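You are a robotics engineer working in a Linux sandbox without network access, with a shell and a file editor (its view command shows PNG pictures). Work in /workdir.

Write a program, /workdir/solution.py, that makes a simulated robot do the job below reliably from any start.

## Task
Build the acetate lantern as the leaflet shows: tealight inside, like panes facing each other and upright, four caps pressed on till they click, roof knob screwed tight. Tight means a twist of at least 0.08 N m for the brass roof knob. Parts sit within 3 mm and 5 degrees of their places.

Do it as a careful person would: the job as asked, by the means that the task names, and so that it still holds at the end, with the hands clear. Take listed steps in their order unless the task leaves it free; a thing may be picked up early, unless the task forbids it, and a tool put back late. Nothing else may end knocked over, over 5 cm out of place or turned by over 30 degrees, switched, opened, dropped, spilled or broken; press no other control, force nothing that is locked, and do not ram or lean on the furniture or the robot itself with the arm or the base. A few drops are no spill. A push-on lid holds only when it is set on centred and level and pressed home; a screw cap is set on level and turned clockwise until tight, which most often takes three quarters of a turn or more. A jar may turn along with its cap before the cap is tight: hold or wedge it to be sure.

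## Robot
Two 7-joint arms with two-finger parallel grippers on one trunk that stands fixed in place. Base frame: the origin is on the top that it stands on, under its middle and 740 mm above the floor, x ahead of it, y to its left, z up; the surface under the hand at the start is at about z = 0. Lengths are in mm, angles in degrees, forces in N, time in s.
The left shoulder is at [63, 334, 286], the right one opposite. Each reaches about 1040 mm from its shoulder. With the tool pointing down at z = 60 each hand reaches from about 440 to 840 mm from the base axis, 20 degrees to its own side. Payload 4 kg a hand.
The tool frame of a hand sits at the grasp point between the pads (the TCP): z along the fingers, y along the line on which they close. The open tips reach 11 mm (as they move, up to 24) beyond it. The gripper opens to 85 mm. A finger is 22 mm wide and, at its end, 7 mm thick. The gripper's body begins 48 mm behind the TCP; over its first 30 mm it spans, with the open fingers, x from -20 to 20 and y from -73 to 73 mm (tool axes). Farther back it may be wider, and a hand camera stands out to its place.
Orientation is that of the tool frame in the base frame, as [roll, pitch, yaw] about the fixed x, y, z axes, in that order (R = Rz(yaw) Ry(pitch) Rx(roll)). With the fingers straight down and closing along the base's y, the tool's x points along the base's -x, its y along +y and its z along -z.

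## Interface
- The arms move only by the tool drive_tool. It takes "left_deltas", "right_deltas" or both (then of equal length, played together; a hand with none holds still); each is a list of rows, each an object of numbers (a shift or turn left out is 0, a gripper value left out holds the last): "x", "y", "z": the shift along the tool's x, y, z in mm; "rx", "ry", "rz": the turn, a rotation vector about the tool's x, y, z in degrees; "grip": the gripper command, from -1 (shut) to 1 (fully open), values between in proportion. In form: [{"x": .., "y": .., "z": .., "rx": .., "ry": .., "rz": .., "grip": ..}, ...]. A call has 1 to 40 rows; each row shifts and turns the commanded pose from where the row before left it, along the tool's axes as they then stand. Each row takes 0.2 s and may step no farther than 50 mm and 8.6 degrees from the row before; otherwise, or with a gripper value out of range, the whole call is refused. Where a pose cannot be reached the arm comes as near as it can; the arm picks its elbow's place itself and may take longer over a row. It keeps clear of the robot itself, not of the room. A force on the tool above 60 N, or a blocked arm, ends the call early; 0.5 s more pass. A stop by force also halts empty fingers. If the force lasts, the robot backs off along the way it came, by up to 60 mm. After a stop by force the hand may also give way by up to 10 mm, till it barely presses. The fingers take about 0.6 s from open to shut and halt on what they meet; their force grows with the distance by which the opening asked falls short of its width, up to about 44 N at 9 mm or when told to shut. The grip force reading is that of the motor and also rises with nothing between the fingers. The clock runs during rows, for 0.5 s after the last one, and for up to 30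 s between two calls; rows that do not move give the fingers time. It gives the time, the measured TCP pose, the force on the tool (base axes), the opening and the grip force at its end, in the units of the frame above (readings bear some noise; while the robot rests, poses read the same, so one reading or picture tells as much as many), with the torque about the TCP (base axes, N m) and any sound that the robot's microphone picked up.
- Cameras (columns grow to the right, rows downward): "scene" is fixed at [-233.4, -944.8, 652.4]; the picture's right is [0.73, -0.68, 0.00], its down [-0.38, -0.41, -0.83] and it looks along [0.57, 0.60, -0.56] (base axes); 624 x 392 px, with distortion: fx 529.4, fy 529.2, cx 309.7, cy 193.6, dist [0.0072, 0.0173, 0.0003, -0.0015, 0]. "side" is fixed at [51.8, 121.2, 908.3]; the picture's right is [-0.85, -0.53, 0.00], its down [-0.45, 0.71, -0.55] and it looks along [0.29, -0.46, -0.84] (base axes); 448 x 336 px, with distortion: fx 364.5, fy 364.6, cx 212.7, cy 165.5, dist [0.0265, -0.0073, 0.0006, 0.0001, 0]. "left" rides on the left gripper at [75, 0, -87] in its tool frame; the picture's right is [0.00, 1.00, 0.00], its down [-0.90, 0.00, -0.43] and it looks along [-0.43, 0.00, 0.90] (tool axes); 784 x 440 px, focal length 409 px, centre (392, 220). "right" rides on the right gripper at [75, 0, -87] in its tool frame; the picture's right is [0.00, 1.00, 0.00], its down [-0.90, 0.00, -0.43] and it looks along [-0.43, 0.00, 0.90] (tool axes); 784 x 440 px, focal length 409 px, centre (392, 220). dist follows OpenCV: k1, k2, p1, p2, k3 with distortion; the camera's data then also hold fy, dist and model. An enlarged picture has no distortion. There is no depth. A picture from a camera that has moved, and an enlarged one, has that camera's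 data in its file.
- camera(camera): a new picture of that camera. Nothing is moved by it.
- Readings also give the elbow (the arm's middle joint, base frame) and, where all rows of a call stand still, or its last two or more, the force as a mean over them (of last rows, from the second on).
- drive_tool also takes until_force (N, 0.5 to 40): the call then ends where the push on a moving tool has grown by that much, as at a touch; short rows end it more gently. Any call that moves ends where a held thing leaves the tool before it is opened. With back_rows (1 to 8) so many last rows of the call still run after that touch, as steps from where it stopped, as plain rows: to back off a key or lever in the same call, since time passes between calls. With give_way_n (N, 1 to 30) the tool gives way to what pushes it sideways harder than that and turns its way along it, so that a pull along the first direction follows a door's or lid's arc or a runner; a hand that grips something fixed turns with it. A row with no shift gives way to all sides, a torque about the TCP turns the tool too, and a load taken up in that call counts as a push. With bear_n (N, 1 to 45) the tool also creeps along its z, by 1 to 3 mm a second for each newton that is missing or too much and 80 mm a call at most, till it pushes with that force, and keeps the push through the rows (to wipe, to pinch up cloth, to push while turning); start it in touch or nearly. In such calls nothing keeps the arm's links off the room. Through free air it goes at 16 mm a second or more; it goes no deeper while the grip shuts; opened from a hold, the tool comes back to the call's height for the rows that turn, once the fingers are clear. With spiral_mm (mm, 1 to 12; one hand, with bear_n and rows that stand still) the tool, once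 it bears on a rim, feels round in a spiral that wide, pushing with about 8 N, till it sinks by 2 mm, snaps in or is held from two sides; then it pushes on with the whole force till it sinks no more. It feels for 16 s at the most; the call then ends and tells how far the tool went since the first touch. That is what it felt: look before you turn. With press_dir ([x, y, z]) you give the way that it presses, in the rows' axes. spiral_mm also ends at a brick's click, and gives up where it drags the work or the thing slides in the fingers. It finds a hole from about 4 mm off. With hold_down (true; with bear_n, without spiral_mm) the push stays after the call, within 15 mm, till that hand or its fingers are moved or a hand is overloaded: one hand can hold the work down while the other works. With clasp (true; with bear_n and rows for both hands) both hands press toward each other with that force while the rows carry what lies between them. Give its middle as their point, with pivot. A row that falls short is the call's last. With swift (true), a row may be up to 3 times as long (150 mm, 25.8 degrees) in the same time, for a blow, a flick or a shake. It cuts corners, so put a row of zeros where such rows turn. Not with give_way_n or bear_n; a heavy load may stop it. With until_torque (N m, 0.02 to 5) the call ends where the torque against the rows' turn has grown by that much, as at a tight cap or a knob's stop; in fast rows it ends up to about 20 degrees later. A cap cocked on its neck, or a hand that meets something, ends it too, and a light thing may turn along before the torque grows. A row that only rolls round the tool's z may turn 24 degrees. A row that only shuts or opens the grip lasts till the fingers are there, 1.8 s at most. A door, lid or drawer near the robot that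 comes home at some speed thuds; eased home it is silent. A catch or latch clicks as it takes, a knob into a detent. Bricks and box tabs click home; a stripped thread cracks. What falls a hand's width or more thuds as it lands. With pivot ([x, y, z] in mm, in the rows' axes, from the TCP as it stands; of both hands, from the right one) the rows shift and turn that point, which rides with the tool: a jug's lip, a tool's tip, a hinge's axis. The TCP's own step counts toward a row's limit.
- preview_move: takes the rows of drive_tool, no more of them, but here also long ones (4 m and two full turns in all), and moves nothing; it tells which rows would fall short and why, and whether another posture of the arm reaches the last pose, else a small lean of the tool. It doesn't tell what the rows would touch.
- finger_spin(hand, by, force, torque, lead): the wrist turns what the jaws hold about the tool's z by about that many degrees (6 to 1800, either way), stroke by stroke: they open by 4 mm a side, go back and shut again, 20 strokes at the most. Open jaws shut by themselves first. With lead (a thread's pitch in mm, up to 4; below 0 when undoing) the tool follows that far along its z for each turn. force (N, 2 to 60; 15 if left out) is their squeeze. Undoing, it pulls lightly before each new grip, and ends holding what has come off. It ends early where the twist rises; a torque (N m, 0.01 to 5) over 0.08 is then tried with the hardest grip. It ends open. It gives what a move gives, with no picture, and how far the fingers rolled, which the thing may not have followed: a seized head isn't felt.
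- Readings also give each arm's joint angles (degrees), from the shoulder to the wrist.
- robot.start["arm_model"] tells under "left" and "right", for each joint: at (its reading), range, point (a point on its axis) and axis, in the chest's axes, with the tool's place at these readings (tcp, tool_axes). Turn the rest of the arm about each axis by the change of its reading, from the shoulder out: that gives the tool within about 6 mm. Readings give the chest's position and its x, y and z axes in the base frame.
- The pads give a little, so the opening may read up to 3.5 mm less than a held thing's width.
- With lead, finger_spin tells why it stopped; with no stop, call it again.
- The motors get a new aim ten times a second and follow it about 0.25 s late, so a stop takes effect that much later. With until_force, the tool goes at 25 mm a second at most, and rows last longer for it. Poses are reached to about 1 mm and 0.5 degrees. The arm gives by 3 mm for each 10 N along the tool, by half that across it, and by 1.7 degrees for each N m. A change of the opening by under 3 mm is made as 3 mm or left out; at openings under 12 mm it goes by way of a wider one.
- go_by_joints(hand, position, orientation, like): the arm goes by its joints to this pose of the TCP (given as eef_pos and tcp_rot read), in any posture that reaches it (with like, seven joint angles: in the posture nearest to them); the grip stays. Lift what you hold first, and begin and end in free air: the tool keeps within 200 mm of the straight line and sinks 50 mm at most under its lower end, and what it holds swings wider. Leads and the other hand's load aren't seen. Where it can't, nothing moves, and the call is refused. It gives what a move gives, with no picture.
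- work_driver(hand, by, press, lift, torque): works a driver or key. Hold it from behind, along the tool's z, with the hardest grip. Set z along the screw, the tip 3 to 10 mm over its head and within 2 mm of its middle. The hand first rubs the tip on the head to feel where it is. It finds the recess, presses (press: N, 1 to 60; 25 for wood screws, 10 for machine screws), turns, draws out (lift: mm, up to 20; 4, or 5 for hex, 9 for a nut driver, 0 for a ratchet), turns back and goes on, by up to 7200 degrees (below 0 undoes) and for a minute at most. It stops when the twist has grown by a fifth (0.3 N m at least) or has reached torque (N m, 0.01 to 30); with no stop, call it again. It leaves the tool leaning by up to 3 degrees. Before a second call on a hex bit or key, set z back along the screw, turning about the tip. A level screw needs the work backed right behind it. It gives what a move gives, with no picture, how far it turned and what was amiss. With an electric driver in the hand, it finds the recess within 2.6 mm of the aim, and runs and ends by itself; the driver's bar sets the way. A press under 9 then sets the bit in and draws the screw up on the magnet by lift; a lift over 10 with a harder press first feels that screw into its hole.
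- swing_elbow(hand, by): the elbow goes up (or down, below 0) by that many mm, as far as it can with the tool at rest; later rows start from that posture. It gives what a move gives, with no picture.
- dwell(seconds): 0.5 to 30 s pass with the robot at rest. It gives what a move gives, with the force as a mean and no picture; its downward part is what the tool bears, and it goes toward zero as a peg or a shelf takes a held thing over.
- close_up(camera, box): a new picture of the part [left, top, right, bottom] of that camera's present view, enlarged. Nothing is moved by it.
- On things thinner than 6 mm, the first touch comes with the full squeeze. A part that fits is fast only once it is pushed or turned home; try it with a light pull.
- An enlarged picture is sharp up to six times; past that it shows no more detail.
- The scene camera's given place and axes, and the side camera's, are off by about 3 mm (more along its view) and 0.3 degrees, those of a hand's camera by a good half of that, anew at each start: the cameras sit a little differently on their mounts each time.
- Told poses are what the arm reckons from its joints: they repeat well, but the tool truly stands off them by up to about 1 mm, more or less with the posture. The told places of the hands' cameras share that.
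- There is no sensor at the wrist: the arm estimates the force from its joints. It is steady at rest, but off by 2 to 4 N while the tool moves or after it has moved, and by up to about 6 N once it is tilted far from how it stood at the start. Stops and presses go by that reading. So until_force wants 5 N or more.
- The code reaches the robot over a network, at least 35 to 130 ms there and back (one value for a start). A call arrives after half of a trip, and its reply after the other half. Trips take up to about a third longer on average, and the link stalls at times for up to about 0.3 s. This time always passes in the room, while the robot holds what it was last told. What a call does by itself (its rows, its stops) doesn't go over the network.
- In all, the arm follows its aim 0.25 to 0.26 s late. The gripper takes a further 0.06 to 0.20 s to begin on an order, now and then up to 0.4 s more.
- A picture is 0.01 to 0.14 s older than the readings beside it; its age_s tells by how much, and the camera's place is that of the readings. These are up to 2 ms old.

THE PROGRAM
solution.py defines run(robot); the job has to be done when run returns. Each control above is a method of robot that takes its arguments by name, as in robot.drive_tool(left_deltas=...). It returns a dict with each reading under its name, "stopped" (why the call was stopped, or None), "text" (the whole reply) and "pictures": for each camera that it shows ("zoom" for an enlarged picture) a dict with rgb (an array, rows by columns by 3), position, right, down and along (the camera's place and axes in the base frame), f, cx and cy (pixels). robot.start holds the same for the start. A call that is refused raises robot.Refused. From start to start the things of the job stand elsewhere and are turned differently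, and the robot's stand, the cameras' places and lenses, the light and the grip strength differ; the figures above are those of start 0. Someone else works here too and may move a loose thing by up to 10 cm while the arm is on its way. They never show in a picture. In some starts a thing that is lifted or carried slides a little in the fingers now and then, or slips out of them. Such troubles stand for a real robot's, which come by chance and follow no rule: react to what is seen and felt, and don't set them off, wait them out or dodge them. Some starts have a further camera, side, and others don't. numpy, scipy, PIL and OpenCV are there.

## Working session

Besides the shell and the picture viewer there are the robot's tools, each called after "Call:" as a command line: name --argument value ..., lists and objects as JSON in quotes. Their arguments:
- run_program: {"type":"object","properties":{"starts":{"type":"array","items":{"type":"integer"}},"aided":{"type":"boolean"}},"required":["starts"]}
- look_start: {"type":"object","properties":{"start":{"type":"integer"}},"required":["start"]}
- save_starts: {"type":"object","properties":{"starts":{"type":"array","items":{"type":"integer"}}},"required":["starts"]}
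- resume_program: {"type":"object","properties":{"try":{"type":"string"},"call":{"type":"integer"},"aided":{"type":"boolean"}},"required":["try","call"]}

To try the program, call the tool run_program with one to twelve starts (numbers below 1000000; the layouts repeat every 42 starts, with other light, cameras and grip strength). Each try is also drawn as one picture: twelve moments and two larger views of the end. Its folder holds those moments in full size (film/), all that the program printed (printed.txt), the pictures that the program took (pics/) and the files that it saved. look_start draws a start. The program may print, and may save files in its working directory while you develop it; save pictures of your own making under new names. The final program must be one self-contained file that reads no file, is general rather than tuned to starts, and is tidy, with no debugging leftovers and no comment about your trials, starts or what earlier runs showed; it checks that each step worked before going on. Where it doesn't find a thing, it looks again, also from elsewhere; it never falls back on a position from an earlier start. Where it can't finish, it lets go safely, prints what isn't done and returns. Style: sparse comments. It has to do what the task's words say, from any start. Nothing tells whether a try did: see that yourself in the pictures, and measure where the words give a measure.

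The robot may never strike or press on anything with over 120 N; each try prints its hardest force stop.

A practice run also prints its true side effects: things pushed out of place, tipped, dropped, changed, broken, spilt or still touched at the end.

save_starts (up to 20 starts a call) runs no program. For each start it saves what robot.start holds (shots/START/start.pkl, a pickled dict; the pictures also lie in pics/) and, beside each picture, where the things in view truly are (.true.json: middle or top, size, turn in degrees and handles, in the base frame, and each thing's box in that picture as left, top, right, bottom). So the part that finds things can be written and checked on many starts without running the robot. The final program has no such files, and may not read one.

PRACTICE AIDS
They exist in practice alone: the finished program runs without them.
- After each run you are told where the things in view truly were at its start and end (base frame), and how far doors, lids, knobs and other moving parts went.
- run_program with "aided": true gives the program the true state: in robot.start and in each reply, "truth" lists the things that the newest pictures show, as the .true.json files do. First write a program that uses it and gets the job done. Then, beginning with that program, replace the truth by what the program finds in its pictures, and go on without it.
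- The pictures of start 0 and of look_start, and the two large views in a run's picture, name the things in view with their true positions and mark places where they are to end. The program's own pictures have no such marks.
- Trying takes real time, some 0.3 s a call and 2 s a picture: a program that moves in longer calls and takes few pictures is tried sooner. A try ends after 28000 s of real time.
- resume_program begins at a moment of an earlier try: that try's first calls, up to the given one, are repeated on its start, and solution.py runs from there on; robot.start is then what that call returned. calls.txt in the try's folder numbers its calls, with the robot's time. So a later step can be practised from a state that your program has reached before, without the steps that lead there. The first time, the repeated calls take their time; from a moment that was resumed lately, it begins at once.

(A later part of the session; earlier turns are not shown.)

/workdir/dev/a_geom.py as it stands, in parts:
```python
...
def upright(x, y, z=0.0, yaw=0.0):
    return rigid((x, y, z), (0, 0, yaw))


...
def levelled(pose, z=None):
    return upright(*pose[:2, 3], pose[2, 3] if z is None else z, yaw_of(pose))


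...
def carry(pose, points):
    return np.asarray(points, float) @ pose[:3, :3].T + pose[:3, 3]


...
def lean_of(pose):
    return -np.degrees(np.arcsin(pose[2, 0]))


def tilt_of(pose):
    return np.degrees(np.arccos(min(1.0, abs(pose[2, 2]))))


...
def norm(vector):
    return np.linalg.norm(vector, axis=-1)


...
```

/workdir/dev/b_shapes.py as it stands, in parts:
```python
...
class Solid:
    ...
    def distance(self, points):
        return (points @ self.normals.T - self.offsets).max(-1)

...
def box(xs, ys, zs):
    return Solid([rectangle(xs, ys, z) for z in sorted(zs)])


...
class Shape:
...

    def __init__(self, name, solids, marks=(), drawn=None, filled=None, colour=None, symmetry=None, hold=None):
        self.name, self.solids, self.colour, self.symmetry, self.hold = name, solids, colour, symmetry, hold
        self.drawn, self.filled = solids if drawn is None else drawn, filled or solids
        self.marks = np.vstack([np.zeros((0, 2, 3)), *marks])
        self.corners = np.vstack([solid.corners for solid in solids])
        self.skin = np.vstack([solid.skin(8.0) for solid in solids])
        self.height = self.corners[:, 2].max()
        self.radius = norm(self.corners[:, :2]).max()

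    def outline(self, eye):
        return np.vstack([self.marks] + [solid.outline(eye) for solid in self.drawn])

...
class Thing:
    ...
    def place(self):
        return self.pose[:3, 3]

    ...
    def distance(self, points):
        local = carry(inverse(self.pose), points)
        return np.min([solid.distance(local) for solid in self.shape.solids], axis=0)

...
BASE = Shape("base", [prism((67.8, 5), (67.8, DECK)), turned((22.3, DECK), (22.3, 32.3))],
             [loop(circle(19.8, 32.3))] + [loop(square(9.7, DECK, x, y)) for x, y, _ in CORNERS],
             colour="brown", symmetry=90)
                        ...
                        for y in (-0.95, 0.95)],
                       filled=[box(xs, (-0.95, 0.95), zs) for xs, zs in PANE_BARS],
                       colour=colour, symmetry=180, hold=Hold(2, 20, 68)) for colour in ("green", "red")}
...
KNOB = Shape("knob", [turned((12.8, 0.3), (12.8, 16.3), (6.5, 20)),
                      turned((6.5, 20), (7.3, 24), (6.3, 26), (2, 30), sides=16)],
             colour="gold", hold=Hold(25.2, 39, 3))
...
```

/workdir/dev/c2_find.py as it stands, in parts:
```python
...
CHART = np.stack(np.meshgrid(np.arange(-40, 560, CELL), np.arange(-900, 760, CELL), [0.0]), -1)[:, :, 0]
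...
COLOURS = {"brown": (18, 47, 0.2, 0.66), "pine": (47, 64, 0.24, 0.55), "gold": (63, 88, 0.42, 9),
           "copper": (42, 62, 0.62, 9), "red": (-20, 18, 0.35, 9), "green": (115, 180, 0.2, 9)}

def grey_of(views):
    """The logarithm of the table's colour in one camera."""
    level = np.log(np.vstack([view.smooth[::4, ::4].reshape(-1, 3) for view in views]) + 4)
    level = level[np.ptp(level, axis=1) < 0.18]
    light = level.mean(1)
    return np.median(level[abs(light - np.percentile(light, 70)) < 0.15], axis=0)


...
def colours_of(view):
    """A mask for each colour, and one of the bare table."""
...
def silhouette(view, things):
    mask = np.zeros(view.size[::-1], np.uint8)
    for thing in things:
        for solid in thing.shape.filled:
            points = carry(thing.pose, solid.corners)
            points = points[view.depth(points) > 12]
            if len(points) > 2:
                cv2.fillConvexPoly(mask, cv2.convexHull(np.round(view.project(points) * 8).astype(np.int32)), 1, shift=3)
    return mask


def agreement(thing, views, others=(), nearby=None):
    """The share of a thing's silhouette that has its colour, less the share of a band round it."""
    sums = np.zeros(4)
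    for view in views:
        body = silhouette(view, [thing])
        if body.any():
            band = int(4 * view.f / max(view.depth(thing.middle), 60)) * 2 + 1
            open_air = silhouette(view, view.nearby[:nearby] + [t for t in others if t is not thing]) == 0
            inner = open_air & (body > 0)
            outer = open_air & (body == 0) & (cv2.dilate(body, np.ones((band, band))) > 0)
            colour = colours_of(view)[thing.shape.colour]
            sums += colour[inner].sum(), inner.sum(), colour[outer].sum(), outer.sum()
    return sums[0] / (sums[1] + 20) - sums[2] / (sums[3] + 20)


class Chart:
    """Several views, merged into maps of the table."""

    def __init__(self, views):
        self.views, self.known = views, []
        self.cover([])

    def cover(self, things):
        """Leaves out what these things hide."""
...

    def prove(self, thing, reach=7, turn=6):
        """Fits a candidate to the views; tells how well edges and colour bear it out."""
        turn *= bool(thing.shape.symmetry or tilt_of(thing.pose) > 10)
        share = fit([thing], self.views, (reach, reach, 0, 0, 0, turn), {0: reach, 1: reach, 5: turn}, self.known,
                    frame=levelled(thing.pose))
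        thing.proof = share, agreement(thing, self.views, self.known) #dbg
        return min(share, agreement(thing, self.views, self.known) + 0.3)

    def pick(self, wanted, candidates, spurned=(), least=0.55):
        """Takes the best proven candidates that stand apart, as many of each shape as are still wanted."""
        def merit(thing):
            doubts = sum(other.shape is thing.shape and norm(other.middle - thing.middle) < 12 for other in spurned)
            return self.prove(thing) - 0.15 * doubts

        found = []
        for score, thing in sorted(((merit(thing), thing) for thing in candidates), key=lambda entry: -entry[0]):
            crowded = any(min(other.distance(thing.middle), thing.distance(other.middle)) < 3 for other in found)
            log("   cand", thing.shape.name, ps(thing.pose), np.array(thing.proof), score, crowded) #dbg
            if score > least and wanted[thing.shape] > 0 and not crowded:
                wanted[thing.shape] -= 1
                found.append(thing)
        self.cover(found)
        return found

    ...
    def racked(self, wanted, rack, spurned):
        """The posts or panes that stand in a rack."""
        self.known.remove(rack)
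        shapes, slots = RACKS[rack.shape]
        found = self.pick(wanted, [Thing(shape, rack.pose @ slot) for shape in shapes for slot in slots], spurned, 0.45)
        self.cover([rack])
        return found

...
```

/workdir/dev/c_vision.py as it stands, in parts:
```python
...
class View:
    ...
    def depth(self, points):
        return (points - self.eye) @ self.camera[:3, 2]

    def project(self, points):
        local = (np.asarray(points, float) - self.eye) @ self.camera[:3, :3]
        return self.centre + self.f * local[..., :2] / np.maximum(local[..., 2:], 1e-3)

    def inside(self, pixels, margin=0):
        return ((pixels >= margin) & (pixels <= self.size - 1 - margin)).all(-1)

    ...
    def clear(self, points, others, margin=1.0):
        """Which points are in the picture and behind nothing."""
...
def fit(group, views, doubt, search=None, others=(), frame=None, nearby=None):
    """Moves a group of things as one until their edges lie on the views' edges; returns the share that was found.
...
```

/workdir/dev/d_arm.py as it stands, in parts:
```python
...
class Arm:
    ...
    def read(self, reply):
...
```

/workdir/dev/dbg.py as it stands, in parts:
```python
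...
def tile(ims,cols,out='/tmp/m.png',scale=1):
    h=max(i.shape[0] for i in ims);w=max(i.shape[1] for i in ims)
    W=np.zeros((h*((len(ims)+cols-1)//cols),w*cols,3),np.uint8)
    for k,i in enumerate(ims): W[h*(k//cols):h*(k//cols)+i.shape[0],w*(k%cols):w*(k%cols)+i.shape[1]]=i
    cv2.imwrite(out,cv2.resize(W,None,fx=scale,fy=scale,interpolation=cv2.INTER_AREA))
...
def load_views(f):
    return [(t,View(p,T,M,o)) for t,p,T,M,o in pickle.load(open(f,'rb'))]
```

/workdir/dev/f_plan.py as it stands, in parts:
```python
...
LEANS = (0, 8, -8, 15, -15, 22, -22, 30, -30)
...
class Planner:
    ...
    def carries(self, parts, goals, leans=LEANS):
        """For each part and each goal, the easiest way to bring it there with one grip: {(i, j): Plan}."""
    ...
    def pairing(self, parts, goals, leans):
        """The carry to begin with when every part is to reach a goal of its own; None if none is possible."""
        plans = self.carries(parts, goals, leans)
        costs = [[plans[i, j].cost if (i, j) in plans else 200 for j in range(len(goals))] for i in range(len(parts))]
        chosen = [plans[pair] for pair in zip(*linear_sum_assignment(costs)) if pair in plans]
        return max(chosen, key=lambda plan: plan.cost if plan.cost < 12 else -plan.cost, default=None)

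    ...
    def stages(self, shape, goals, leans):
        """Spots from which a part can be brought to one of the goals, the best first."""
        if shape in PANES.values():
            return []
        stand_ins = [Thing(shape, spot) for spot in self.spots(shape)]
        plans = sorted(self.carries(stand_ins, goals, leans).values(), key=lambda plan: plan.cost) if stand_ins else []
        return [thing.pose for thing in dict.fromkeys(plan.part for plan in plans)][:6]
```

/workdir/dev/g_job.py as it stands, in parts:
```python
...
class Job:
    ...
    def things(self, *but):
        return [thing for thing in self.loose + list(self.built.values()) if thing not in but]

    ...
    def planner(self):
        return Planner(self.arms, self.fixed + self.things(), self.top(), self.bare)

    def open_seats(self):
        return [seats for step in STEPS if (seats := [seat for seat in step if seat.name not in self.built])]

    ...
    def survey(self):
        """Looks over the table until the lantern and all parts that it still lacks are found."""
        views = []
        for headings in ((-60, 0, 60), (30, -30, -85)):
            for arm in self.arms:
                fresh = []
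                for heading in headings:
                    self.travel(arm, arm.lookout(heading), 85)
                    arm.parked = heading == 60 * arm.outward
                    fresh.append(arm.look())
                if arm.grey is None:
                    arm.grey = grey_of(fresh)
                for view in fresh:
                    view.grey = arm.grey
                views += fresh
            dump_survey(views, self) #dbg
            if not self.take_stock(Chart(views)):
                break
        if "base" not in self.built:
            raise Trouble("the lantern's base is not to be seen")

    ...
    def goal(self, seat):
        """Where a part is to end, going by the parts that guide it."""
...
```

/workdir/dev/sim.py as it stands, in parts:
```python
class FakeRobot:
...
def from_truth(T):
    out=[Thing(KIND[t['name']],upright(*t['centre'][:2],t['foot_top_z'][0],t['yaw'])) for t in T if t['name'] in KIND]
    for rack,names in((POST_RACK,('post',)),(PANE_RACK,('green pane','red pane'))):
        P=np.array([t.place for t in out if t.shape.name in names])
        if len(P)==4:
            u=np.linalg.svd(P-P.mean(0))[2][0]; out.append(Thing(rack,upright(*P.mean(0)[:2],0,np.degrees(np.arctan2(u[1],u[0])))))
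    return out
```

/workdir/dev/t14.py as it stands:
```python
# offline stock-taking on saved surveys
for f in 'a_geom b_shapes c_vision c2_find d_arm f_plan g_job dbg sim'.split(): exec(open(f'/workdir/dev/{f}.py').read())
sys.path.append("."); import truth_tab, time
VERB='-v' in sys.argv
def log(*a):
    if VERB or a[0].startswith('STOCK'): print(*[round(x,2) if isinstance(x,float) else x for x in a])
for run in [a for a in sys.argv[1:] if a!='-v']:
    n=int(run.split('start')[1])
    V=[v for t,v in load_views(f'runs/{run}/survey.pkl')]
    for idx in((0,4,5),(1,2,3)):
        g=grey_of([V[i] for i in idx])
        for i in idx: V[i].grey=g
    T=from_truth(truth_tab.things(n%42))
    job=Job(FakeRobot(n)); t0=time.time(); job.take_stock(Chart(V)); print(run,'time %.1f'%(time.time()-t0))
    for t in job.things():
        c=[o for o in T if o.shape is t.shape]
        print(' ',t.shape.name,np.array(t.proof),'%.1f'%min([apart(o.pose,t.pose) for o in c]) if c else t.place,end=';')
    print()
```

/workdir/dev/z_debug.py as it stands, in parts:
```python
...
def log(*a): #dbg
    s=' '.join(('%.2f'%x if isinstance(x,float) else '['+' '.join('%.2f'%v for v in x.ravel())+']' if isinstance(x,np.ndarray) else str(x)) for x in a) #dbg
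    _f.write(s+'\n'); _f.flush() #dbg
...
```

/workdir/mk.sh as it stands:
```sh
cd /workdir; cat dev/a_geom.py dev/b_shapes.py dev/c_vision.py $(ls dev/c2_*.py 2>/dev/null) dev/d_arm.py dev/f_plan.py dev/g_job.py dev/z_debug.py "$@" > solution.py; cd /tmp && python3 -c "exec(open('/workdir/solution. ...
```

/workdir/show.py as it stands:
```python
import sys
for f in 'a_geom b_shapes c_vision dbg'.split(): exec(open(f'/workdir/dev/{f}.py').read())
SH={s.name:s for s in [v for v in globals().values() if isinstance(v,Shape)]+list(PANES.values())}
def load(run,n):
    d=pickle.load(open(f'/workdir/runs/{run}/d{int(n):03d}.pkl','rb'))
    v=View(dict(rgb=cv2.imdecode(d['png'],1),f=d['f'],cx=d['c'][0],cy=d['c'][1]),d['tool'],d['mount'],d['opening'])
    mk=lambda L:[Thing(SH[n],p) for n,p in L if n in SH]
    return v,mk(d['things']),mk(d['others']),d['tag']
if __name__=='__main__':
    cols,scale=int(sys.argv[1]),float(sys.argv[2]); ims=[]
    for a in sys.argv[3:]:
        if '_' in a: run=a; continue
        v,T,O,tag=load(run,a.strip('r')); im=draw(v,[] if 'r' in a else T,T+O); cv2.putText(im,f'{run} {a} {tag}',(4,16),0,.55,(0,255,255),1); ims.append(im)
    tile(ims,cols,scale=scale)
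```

```bash
cd /workdir && sed -i 's/"red": (-20, 18, 0.35, 9), "green": (115, 180, 0.2, 9)/"red": (-25, 28, 0.22, 9), "green": (82, 180, 0.12, 9)/' dev/c2_find.py && python3 dev/t14.py -v 021_start1 021_start16 2>&1 | grep -E "cand (red|green)" | cut -c1-150; cat > /tmp/v.py <<'E'
import sys
for f in 'a_geom b_shapes c_vision dbg'.split(): exec(open(f'/workdir/dev/{f}.py').read())
V=load_views(f'/workdir/runs/{sys.argv[1]}/survey.pkl'); ims=[]
for P in eval(sys.argv[2]):
  for t,v in V:
    u=v.project(np.array(P,float))
    if v.inside(u): ims.append(cv2.resize(cv2.getRectSubPix(v.rgb[:,:,::-1].copy(),(70,70),tuple(u)),None,fx=3,fy=3,interpolation=cv2.INTER_CUBIC))
tile(ims,6)
E
python3 /tmp/v.py 021_start1 "[(346,257,10),(412,543,10)]"
```

```text
   cand red pane [ 307.76 -233.92    5.     -0.      0.    112.56] [0.88 0.61] 0.88 False
   cand green pane [ 262.71 -251.93    5.     -0.      0.    111.96] [0.86 0.54] 0.84 False
   cand red pane [ 398.27 -197.62    5.     -0.      0.    112.34] [0.83 0.23] 0.53 False
   cand green pane [ 307.76 -233.92    5.     -0.      0.    112.56] [0.88 0.  ] 0.3 True
   cand green pane [ 398.27 -197.62    5.     -0.      0.    112.34] [0.83 0.  ] 0.3 True
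   cand red pane [ 262.71 -251.93    5.     -0.      0.    111.96] [0.86 0.  ] 0.3 True
   cand red pane [ 354.3  -213.31    5.     -0.      0.    113.53] [0.96 0.  ] 0.3 False
   cand green pane [ 354.3  -213.31    5.     -0.      0.    113.53] [ 0.96 -0.08] 0.22 False
   cand green pane [ 382.82 -160.82    5.     -0.      0.     97.92] [0.78 0.44] 0.74 False
   cand red pane [ 430.96 -154.31    5.     -0.      0.     97.89] [0.7  0.44] 0.7 False
   cand green pane [ 289.79 -177.84    5.     -0.      0.     98.51] [0.83 0.23] 0.53 False
   cand red pane [ 338.02 -167.89    5.     -0.      0.    100.65] [0.83 0.13] 0.43 False
   cand green pane [ 338.02 -167.89    5.     -0.      0.    100.65] [0.83 0.  ] 0.3 False
   cand green pane [ 430.96 -154.31    5.     -0.      0.     97.89] [0.7 0. ] 0.3 True
   cand red pane [ 289.79 -177.84    5.     -0.      0.     98.51] [0.83 0.  ] 0.3 True
   cand red pane [ 382.82 -160.82    5.     -0.      0.     97.92] [0.78 0.  ] 0.3 True
```

View /tmp/m.png

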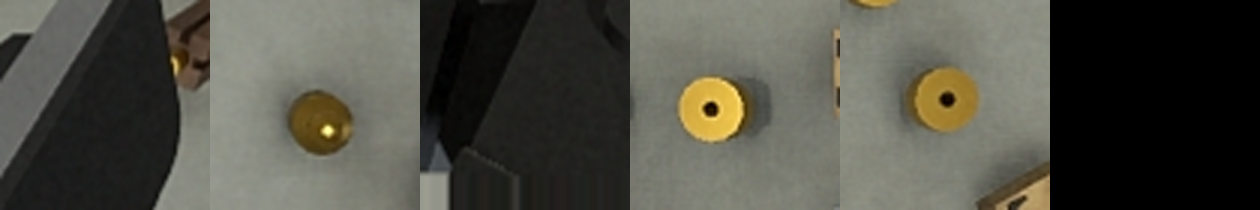

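```bash
cd /workdir && cat > /tmp/v2.py <<'E'
import sys
for f in 'a_geom b_shapes c_vision c2_find dbg'.split(): exec(open(f'/workdir/dev/{f}.py').read())
import show
ims=[]
vs=[load_views('/workdir/runs/021_start1/survey.pkl')[2][1]]+[show.load('021_start15',n)[0] for n in (64,1)]
for v in vs:
    m=silhouette(v,[v.fingers]); im=np.clip(v.rgb[:,:,::-1]*1.5,0,255).astype(np.uint8)
    im[cv2.morphologyEx(m,cv2.MORPH_GRADIENT,np.ones((2,2)))>0]=(0,255,255); ims.append(im); print(v.opening,v.f)
tile(ims[:2],2,scale=.9)
E
cp /tmp/v2.py ./v2.py; python3 v2.py; rm v2.py
```

```text
85.2 409.2
30.7 518.8
52.3 1406.6
```

View /tmp/m.png

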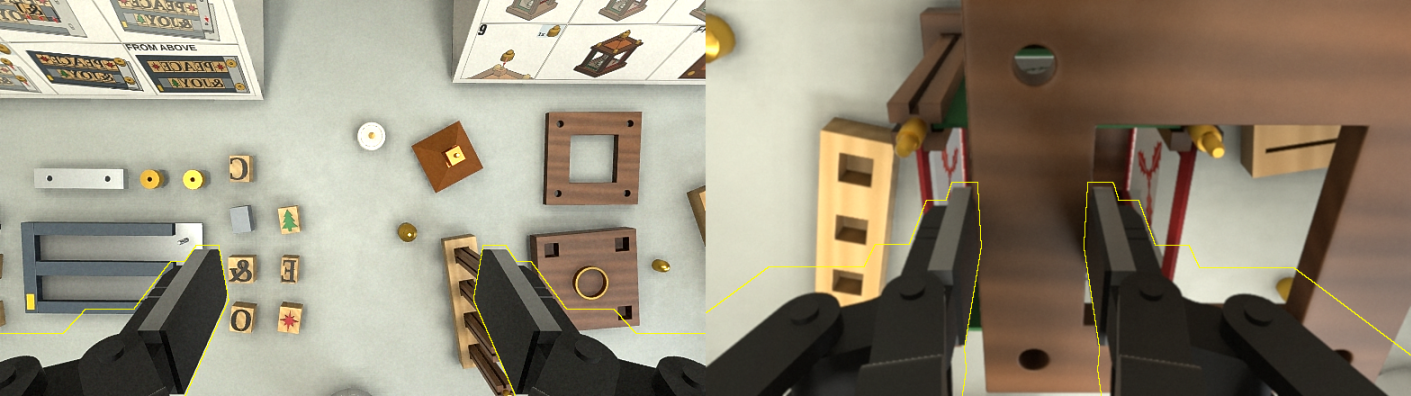

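```bash
cd /workdir && cat > /tmp/v3.py <<'E'
import sys
for f in 'a_geom b_shapes c_vision c2_find dbg'.split(): exec(open(f'/workdir/dev/{f}.py').read())
for run,P in(('021_start1',(346.7,257)),('021_start15',(366,190.4)),('021_start16',(360.8,335.6)),('013_start9',(492.3,134.2))):
    V=[v for t,v in load_views(f'/workdir/runs/{run}/survey.pkl')]
    for idx in((0,4,5),(1,2,3)):
        g=grey_of([V[i] for i in idx])
        for i in idx: V[i].grey=g
    t=Thing(KNOB,upright(*P))
    for i,v in enumerate(V):
        m=(silhouette(v,[t])>0)&(silhouette(v,v.nearby)==0)
        if m.sum()>10:
            L=(np.log(v.smooth+4)-v.grey)[m]; a,b=L[:,0]-L[:,1],L[:,1]-L[:,2]
            print(run,i,m.sum(),np.percentile(np.degrees(np.arctan2(b,a)),[10,50,90]),np.percentile(np.hypot(a,b),[10,50,90]),np.median(L.mean(1)).round(2),agreement(t,[v]).round(2))
E
python3 /tmp/v3.py
```

```text
021_start1 2 400 [34.72 71.42 77.37] [0.01 0.46 1.03] -0.66 0.25
021_start15 1 465 [57.8  72.19 74.59] [0.13 0.71 1.  ] -0.62 0.68
021_start15 2 442 [57.37 71.53 74.82] [0.13 0.67 1.  ] -0.72 0.64
021_start15 5 153 [60.99 69.78 74.24] [0.15 0.61 0.83] -0.63 0.56
021_start16 2 397 [56.49 71.69 75.  ] [0.15 0.7  1.01] -0.63 0.65
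013_start9 1 514 [63.24 72.41 75.12] [0.21 0.75 1.02] -0.62 0.75
013_start9 2 486 [64.49 71.96 74.28] [0.16 0.77 1.04] -0.68 0.74
013_start9 4 563 [66.71 73.81 76.08] [0.32 0.89 1.07] -0.72 0.83
```

```bash
cd /workdir && python3 - <<'E'
s=open('dev/c2_find.py').read()
a=s.index("    def prove(self"); b=s.index("    def pick(self")
s=s[:a]+'''    def prove(self, thing):
        """Fits a candidate to the views; tells how well edges and colour bear it out."""
        start, trials = thing.pose, []
        for reach in (2, 7):
            thing.pose = start
            turn = reach * bool(thing.shape.symmetry or tilt_of(start) > 10)
            share = fit([thing], self.views, (reach, reach, 0, 0, 0, turn), {0: reach, 1: reach, 5: turn}, self.known,
                        levelled(start))
            trials.append((min(share, agreement(thing, self.views, self.known) + 0.3), thing.pose))
        merit, thing.pose = max(trials, key=lambda trial: trial[0])
        thing.proof = merit, agreement(thing, self.views, self.known) #dbg
        return merit

'''+s[b:]
s=s.replace("spurned, 0.45)","spurned, 0.38)")
open('dev/c2_find.py','w').write(s)
s=open('dev/g_job.py').read()
s=s.replace("((-60, 0, 60), (30, -30, -85))","((-60, -20, 20, 60), (40, 0, -40, -85))")
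open('dev/g_job.py','w').write(s)
E
python3 dev/t14.py 021_start1 021_start16; sh mk.sh
```

```text
STOCK missing [('green pane', 1)]
021_start1 time 13.8
  pane rack [0.92 0.74] 1.7;  post rack [0.9  0.65] 0.3;  red pane [0.9  0.61] 1.6;  green pane [0.84 0.54] 1.3;  red pane [0.53 0.23] 1.4;  post [0.88 0.58] 0.7;  post [0.86 0.66] 0.8;  post [0.85 0.55] 0.7;  post [0.85 0.55] 0.5;  top frame [1.   0.89] 0.7;  roof [0.97 0.84] 0.6;  cap [0.94 0.64] 0.3;  cap [0.93 0.63] 0.4;  cap [0.92 0.62] 0.1;  cap [0.87 0.57] 0.5;  knob [0.84 0.72] [338.43 254.65   0.  ];  tealight [0.8  0.64] 0.6;  base [0.99 0.83] 0.3;
STOCK missing []
021_start16 time 13.4
  pane rack [0.94 0.75] 1.5;  post rack [0.89 0.7 ] 0.4;  green pane [0.74 0.44] 1.7;  red pane [0.71 0.43] 2.0;  green pane [0.55 0.25] 2.1;  red pane [0.51 0.21] 1.9;  post [0.86 0.6 ] 0.5;  post [0.85 0.55] 0.8;  post [0.85 0.55] 0.3;  post [0.84 0.55] 1.0;  roof [0.96 0.83] 0.4;  top frame [0.93 0.89] 0.2;  cap [0.9 0.6] 0.5;  cap [0.87 0.57] 1.3;  cap [0.86 0.56] 0.9;  cap [0.86 0.58] 0.3;  tealight [0.8  0.78] 0.4;  knob [0.74 0.65] [360.77 335.64  -0.  ];  base [0.97 0.82] 0.7;
```

Call:
run_program --starts '[15,16]'

```text
start 15: the program ran to its end; ended at 658 s after 324 calls; force stops 0; side effects: none; picture: runs/022_start15/film.png
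truly, at the start (base frame, mm): lantern base middle [321.0, -7.0, 17.0], turned -88.0 degrees; lantern post middle [154.0, 137.0, 72.0], turned -101.0 degrees; lantern post middle [199.0, 128.0, 72.0], turned -101.0 degrees; lantern post middle [245.0, 119.0, 72.0], turned -101.0 degrees; lantern post middle [290.0, 111.0, 72.0], turned -101.0 degrees; battery tealight middle [132.0, -30.0, 18.0], turned 155.0 degrees; green lantern pane middle [412.0, -162.0, 55.0], turned -78.0 degrees; green lantern pane middle [318.0, -182.0, 55.0], turned -78.0 degrees; red lantern pane middle [365.0, -172.0, 55.0], turned -78.0 degrees; red lantern pane middle [459.0, -152.0, 55.0], turned -78.0 degrees; lantern top frame middle [470.0, -15.0, 5.0], turned -90.0 degrees; copper lantern roof middle [481.0, 327.0, 31.0], turned -86.0 degrees; gold post cap middle [178.0, -98.0, 9.0], turned 39.0 degrees; gold post cap middle [165.0, -321.0, 9.0], turned 115.0 degrees; gold post cap middle [244.0, -355.0, 9.0], turned -11.0 degrees; gold post cap middle [189.0, -195.0, 9.0], turned 86.0 degrees
truly, at the end (base frame, mm): lantern base middle [321.0, -7.0, 17.0], turned -88.0 degrees; lantern post middle [275.0, -56.0, 80.0], turned 2.0 degrees; lantern post middle [199.0, 128.0, 72.0], turned -101.0 degrees; lantern post middle [245.0, 119.0, 72.0], turned -101.0 degrees; lantern post middle [290.0, 111.0, 72.0], turned -101.0 degrees; battery tealight middle [321.0, -7.0, 44.0], turned 76.0 degrees; green lantern pane middle [412.0, -162.0, 55.0], turned -78.0 degrees; green lantern pane middle [318.0, -182.0, 55.0], turned -78.0 degrees; red lantern pane middle [365.0, -172.0, 55.0], turned -78.0 degrees; red lantern pane middle [459.0, -152.0, 55.0], turned -78.0 degrees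; lantern top frame middle [470.0, -15.0, 5.0], turned -90.0 degrees; copper lantern roof middle [481.0, 327.0, 31.0], turned -86.0 degrees; gold post cap middle [178.0, -98.0, 9.0], turned 39.0 degrees; gold post cap middle [165.0, -321.0, 9.0], turned 115.0 degrees; gold post cap middle [244.0, -355.0, 9.0], turned -11.0 degrees; gold post cap middle [189.0, -195.0, 9.0], turned 86.0 degrees
Trying again: the post is not where it was.
Trying again: the post is not where it was.
Trying again: the post is not where it was.
Trying again: the post is not where it was.
Trying again: the post is not where it was.
Trying again: the post is not where it was.

start 16: the program ran to its end; ended at 540 s after 275 calls; force stops 0; side effects: none; picture: runs/022_start16/film.png
truly, at the start (base frame, mm): lantern base middle [296.0, -8.0, 17.0], turned -81.0 degrees; lantern post middle [262.0, 154.0, 72.0], turned -101.0 degrees; lantern post middle [307.0, 146.0, 72.0], turned -101.0 degrees; lantern post middle [352.0, 137.0, 72.0], turned -101.0 degrees; lantern post middle [398.0, 129.0, 72.0], turned -101.0 degrees; battery tealight middle [130.0, -25.0, 18.0], turned 163.0 degrees; green lantern pane middle [384.0, -162.0, 55.0], turned -82.0 degrees; green lantern pane middle [289.0, -176.0, 55.0], turned -82.0 degrees; red lantern pane middle [337.0, -169.0, 55.0], turned -82.0 degrees; red lantern pane middle [432.0, -156.0, 55.0], turned -82.0 degrees; lantern top frame middle [460.0, 5.0, 5.0], turned -87.0 degrees; copper lantern roof middle [144.0, 104.0, 31.0], turned -23.0 degrees; gold post cap middle [177.0, -261.0, 9.0], turned -16.0 degrees; gold post cap middle [374.0, -275.0, 9.0], turned -115.0 degrees; gold post cap middle [185.0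, -124.0, 9.0], turned 139.0 degrees; gold post cap middle [80.0, -145.0, 9.0], turned 75.0 degrees
truly, at the end (base frame, mm): lantern base middle [296.0, -8.0, 17.0], turned -81.0 degrees; lantern post middle [262.0, 154.0, 72.0], turned -101.0 degrees; lantern post middle [307.0, 146.0, 72.0], turned -101.0 degrees; lantern post middle [352.0, 137.0, 72.0], turned -101.0 degrees; lantern post middle [398.0, 129.0, 72.0], turned -101.0 degrees; battery tealight middle [296.0, -8.0, 44.0], turned 153.0 degrees; green lantern pane middle [384.0, -162.0, 55.0], turned -82.0 degrees; green lantern pane middle [289.0, -176.0, 55.0], turned -82.0 degrees; red lantern pane middle [337.0, -169.0, 55.0], turned -82.0 degrees; red lantern pane middle [432.0, -156.0, 55.0], turned -82.0 degrees; lantern top frame middle [460.0, 5.0, 5.0], turned -87.0 degrees; copper lantern roof middle [144.0, 104.0, 31.0], turned -23.0 degrees; gold post cap middle [177.0, -261.0, 9.0], turned -16.0 degrees; gold post cap middle [374.0, -275.0, 9.0], turned -115.0 degrees; gold post cap middle [185.0, -124.0, 9.0], turned 139.0 degrees; gold post cap middle [80.0, -145.0, 9.0], turned 75.0 degrees
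Trying again: the post is not where it was.
Trying again: the post is not where it was.
Trying again: the post is not where it was.
Trying again: the post is not where it was.
Trying again: the post is not where it was.
Trying again: the post is not where it was.
```

```bash
cd /workdir && grep -E "take|==" runs/022_start15/log.txt runs/022_start16/log.txt | cut -c1-150 | head -14; python3 show.py 3 0.6 022_start16 7 8 022_start15 13
```

```text
runs/022_start15/log.txt:== ['tealight'] left 15 7.60 t 29.20
runs/022_start15/log.txt:  1 take tealight 0.95 0.70 [-0.50 -0.35 -1.51 -0.00 0.00 0.00]
runs/022_start15/log.txt:== ['post 3'] right 0 5.50 t 62.50
runs/022_start15/log.txt:  7 take post 0.93 0.66 [-0.08 1.31 -0.15 0.00 -0.00 -0.63]
runs/022_start15/log.txt:== ['post 4'] right 0 4.30 t 145.30
runs/022_start15/log.txt:  15 take post 0.90 0.00 [0.03 1.16 -0.27 0.00 -0.00 -0.80]
runs/022_start15/log.txt:== ['post 4'] right 0 4.30 t 189.60
runs/022_start15/log.txt:  16 take post 0.92 0.00 [-0.47 0.27 -0.32 -0.00 -0.00 -1.46]
runs/022_start15/log.txt:== ['post 4'] right 0 4.30 t 246.10
runs/022_start15/log.txt:  17 take post 0.92 0.00 [0.10 1.21 -0.19 -0.00 -0.00 -1.29]
runs/022_start15/log.txt:== ['post 2'] right 0 4.10 t 360.40
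runs/022_start15/log.txt:  18 take post 0.94 0.00 [-0.28 0.48 -0.16 -0.00 -0.00 -0.89]
runs/022_start15/log.txt:== ['post 2'] right 0 4.10 t 488.60
runs/022_start15/log.txt:  19 take post 0.93 0.00 [-0.14 0.45 -0.21 -0.00 -0.00 -0.50]
```

View /tmp/m.png

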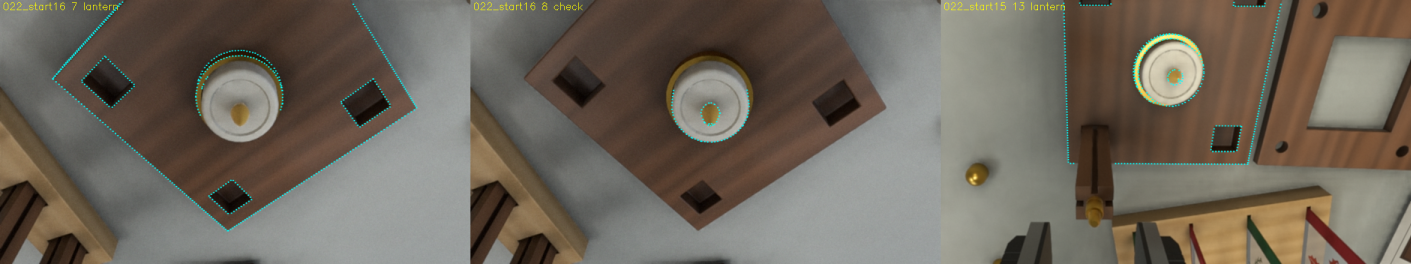

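```bash
cd /workdir && python3 - <<'E'
s=open('dev/c2_find.py').read()
a=s.index("def agreement("); b=s.index("class Chart:")
s=s[:a]+'''def agreement(thing, views, others=(), nearby=None):
    """The share of a thing that shows in its colour, less that share of a band round it."""
    others = [other for other in others if other is not thing]
    points, sums = carry(thing.pose, thing.shape.core), np.zeros(4)
    for view in views:
        seen = view.clear(points, view.nearby[:nearby] + others, 0)
        if seen.any():
            colour, body = colours_of(view)[thing.shape.colour], silhouette(view, [thing])
            width = int(4 * view.f / max(view.depth(thing.middle), 60)) * 2 + 1
            alike = silhouette(view, [view.fingers] + [t for t in others if t.shape.colour == thing.shape.colour])
            band = cv2.dilate(body, np.ones((width, width))) > body + alike
            columns, rows = np.round(view.project(points[seen])).astype(int).T
            sums += colour[rows, columns].sum(), seen.sum(), colour[band].sum() * seen.sum() / (band.sum() + 20), 0
    return (sums[0] - sums[2]) / (sums[1] + 5)


'''+s[b:]
s=s.replace("np.zeros(4)\n    for view in views:\n        seen","np.zeros(3)\n    for view in views:\n        seen").replace("(band.sum() + 20), 0\n","(band.sum() + 20)\n")
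s=s.replace("for solid in thing.shape.filled:","for solid in thing.shape.solids:")
open('dev/c2_find.py','w').write(s)
s=open('dev/b_shapes.py').read()
s=s.replace("        self.drawn, self.filled = solids if drawn is None else drawn, filled or solids\n","        self.drawn = solids if drawn is None else drawn\n")
s=s.replace("drawn=None, filled=None, colour","drawn=None, painted=None, colour")
s=s.replace("        self.radius = norm(self.corners[:, :2]).max()\n","""        self.radius = norm(self.corners[:, :2]).max()
        samples = np.random.default_rng(0).uniform(self.corners.min(0), self.corners.max(0), (500, 3))
        self.core = samples[np.min([solid.distance(samples) for solid in painted or solids], axis=0) < 0][:200]
""")
s=s.replace("filled=[box(xs","painted=[box(xs")
open('dev/b_shapes.py','w').write(s)
E
python3 dev/t14.py 021_start1 021_start16
cat > dev/t15.py <<'E'
# offline planning of whole jobs from the truth
for f in 'a_geom b_shapes c_vision c2_find d_arm f_plan g_job dbg sim'.split(): exec(open(f'/workdir/dev/{f}.py').read())
sys.path.append("."); import truth_tab, time
def log(*a): pass
for n in map(int,sys.argv[1:]):
    job=Job(FakeRobot(n)); T=from_truth(truth_tab.things(n)); job.built['base']=next(t for t in T if t.shape is BASE); job.loose=[t for t in T if t.shape is not BASE]
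    job.bare=(CHART[...,0]>20)&(CHART[...,0]<535)&(CHART[...,1]<420)&(CHART[...,1]>min(t.place[1] for t in T)-60)
    out=[]; t0=time.time()
    while job.open_seats():
        seats=job.open_seats()[0]; shape=seats[0].shape
        parts=[t for t in job.loose if t.shape is shape]
        if not parts: break
        goals=[job.goal(s) for s in seats]; P=job.planner(); plan=P.pairing(parts,goals,LEANS)
        if plan is None:
            st=P.stages(shape,goals,LEANS); pl=min(P.carries(parts,st).values(),default=None,key=lambda p:p.cost) if st else None
            out.append(f'{shape.name}:'+('STAGE' if pl else 'NONE')+str(parts[0].place[:2].round())); part,j=parts[0],0
        else:
            part,j=plan.part,plan.goal; out.append(f'{plan.arm.name[0]}{lean_of(plan.grasp):.0f}/{plan.cost:.0f}')
        part.pose=goals[j]; job.loose.remove(part); job.built[seats[j].name]=part
    print(n,'%.0fs'%(time.time()-t0),' '.join(out),flush=True)
E
python3 -m cProfile -s cumtime dev/t15.py 15 2>&1 | head -24 | cut -c1-140
```

```text
STOCK missing [('green pane', 1)]
021_start1 time 13.1
  pane rack [0.92 0.75] 1.7;  post rack [0.9  0.64] 0.3;  red pane [0.9  0.64] 1.6;  green pane [0.87 0.58] 1.3;  red pane [0.71 0.41] 1.4;  post [0.92 0.72] 0.7;  post [0.89 0.83] 0.7;  post [0.89 0.74] 0.5;  post [0.86 0.85] 0.8;  top frame [1.   0.98] 0.7;  roof [0.97 0.89] 0.6;  cap [1.   0.86] 0.4;  cap [1.   0.78] 0.1;  cap [1.   0.79] 0.5;  cap [0.97 0.85] 0.3;  knob [0.84 0.9 ] [338.43 254.65   0.  ];  tealight [0.8  0.74] 0.6;  base [0.99 0.84] 0.3;
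STOCK missing []
021_start16 time 14.7
  pane rack [0.94 0.77] 1.5;  post rack [0.89 0.73] 0.4;  green pane [0.78 0.51] 1.7;  red pane [0.71 0.47] 2.0;  red pane [0.62 0.32] 1.9;  green pane [0.52 0.22] 2.1;  post [0.89 0.76] 0.8;  post [0.89 0.77] 0.3;  post [0.86 0.82] 0.5;  post [0.84 0.72] 1.0;  roof [0.96 0.94] 0.4;  top frame [0.93 0.96] 0.2;  cap [1.   0.77] 1.3;  cap [0.98 0.74] 0.9;  cap [0.91 0.75] 0.5;  cap [0.86 0.78] 0.3;  tealight [0.8  0.84] 0.4;  knob [0.74 0.82] [360.77 335.64  -0.  ];  base [0.97 0.84] 0.7;
15 30s l15/7 r-0/5 r-0/4 r-0/4 r-0/3 l-0/5 l-0/4 r-0/4 l-0/4 r-0/4 l15/9 l-15/8 l8/7 l-0/5 l-0/4
         17774340 function calls (17758089 primitive calls) in 31.022 seconds

   Ordered by: cumulative time

   ncalls  tottime  percall  cumtime  percall filename:lineno(function)
    519/1    0.035    0.000   31.028   31.028 {built-in method builtins.exec}
        1    0.005    0.005   31.028   31.028 t15.py:1(<module>)
       15    0.000    0.000   26.805    1.787 <string>:107(pairing)
       15    0.011    0.001   26.804    1.787 <string>:88(carries)
      514    0.100    0.000   26.681    0.052 <string>:63(stance)
    10646    0.195    0.000   25.098    0.002 <string>:37(clearance)
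   174514    5.880    0.000   23.265    0.000 <string>:25(gap)
  1758726    9.980    0.000    9.980    0.000 {method 'reduce' of 'numpy.ufunc' objects}
   349038    0.167    0.000    4.529    0.000 {method 'all' of 'numpy.ndarray' objects}
   349038    0.098    0.000    4.363    0.000 _methods.py:66(_all)
   243410    0.197    0.000    4.241    0.000 <string>:84(norm)
   243410    2.095    0.000    4.016    0.000 _linalg.py:2623(norm)
   349074    0.240    0.000    3.891    0.000 <string>:56(inverse)
   349074    1.614    0.000    3.608    0.000 _linalg.py:557(inv)
       15    0.000    0.000    3.452    0.230 <string>:48(planner)
       15    0.673    0.045    3.450    0.230 <string>:51(__init__)
   353277    3.350    0.000    3.424    0.000 <string>:60(carry)
   579522    0.238    0.000    2.559    0.000 {method 'max' of 'numpy.ndarray' objects}
```

```bash
cd /workdir && sh mk.sh && (OMP_NUM_THREADS=1 nohup python3 dev/t15.py $(seq 0 41) > /tmp/plan_all.txt 2>&1 &) ; echo started
```

```text
started
```

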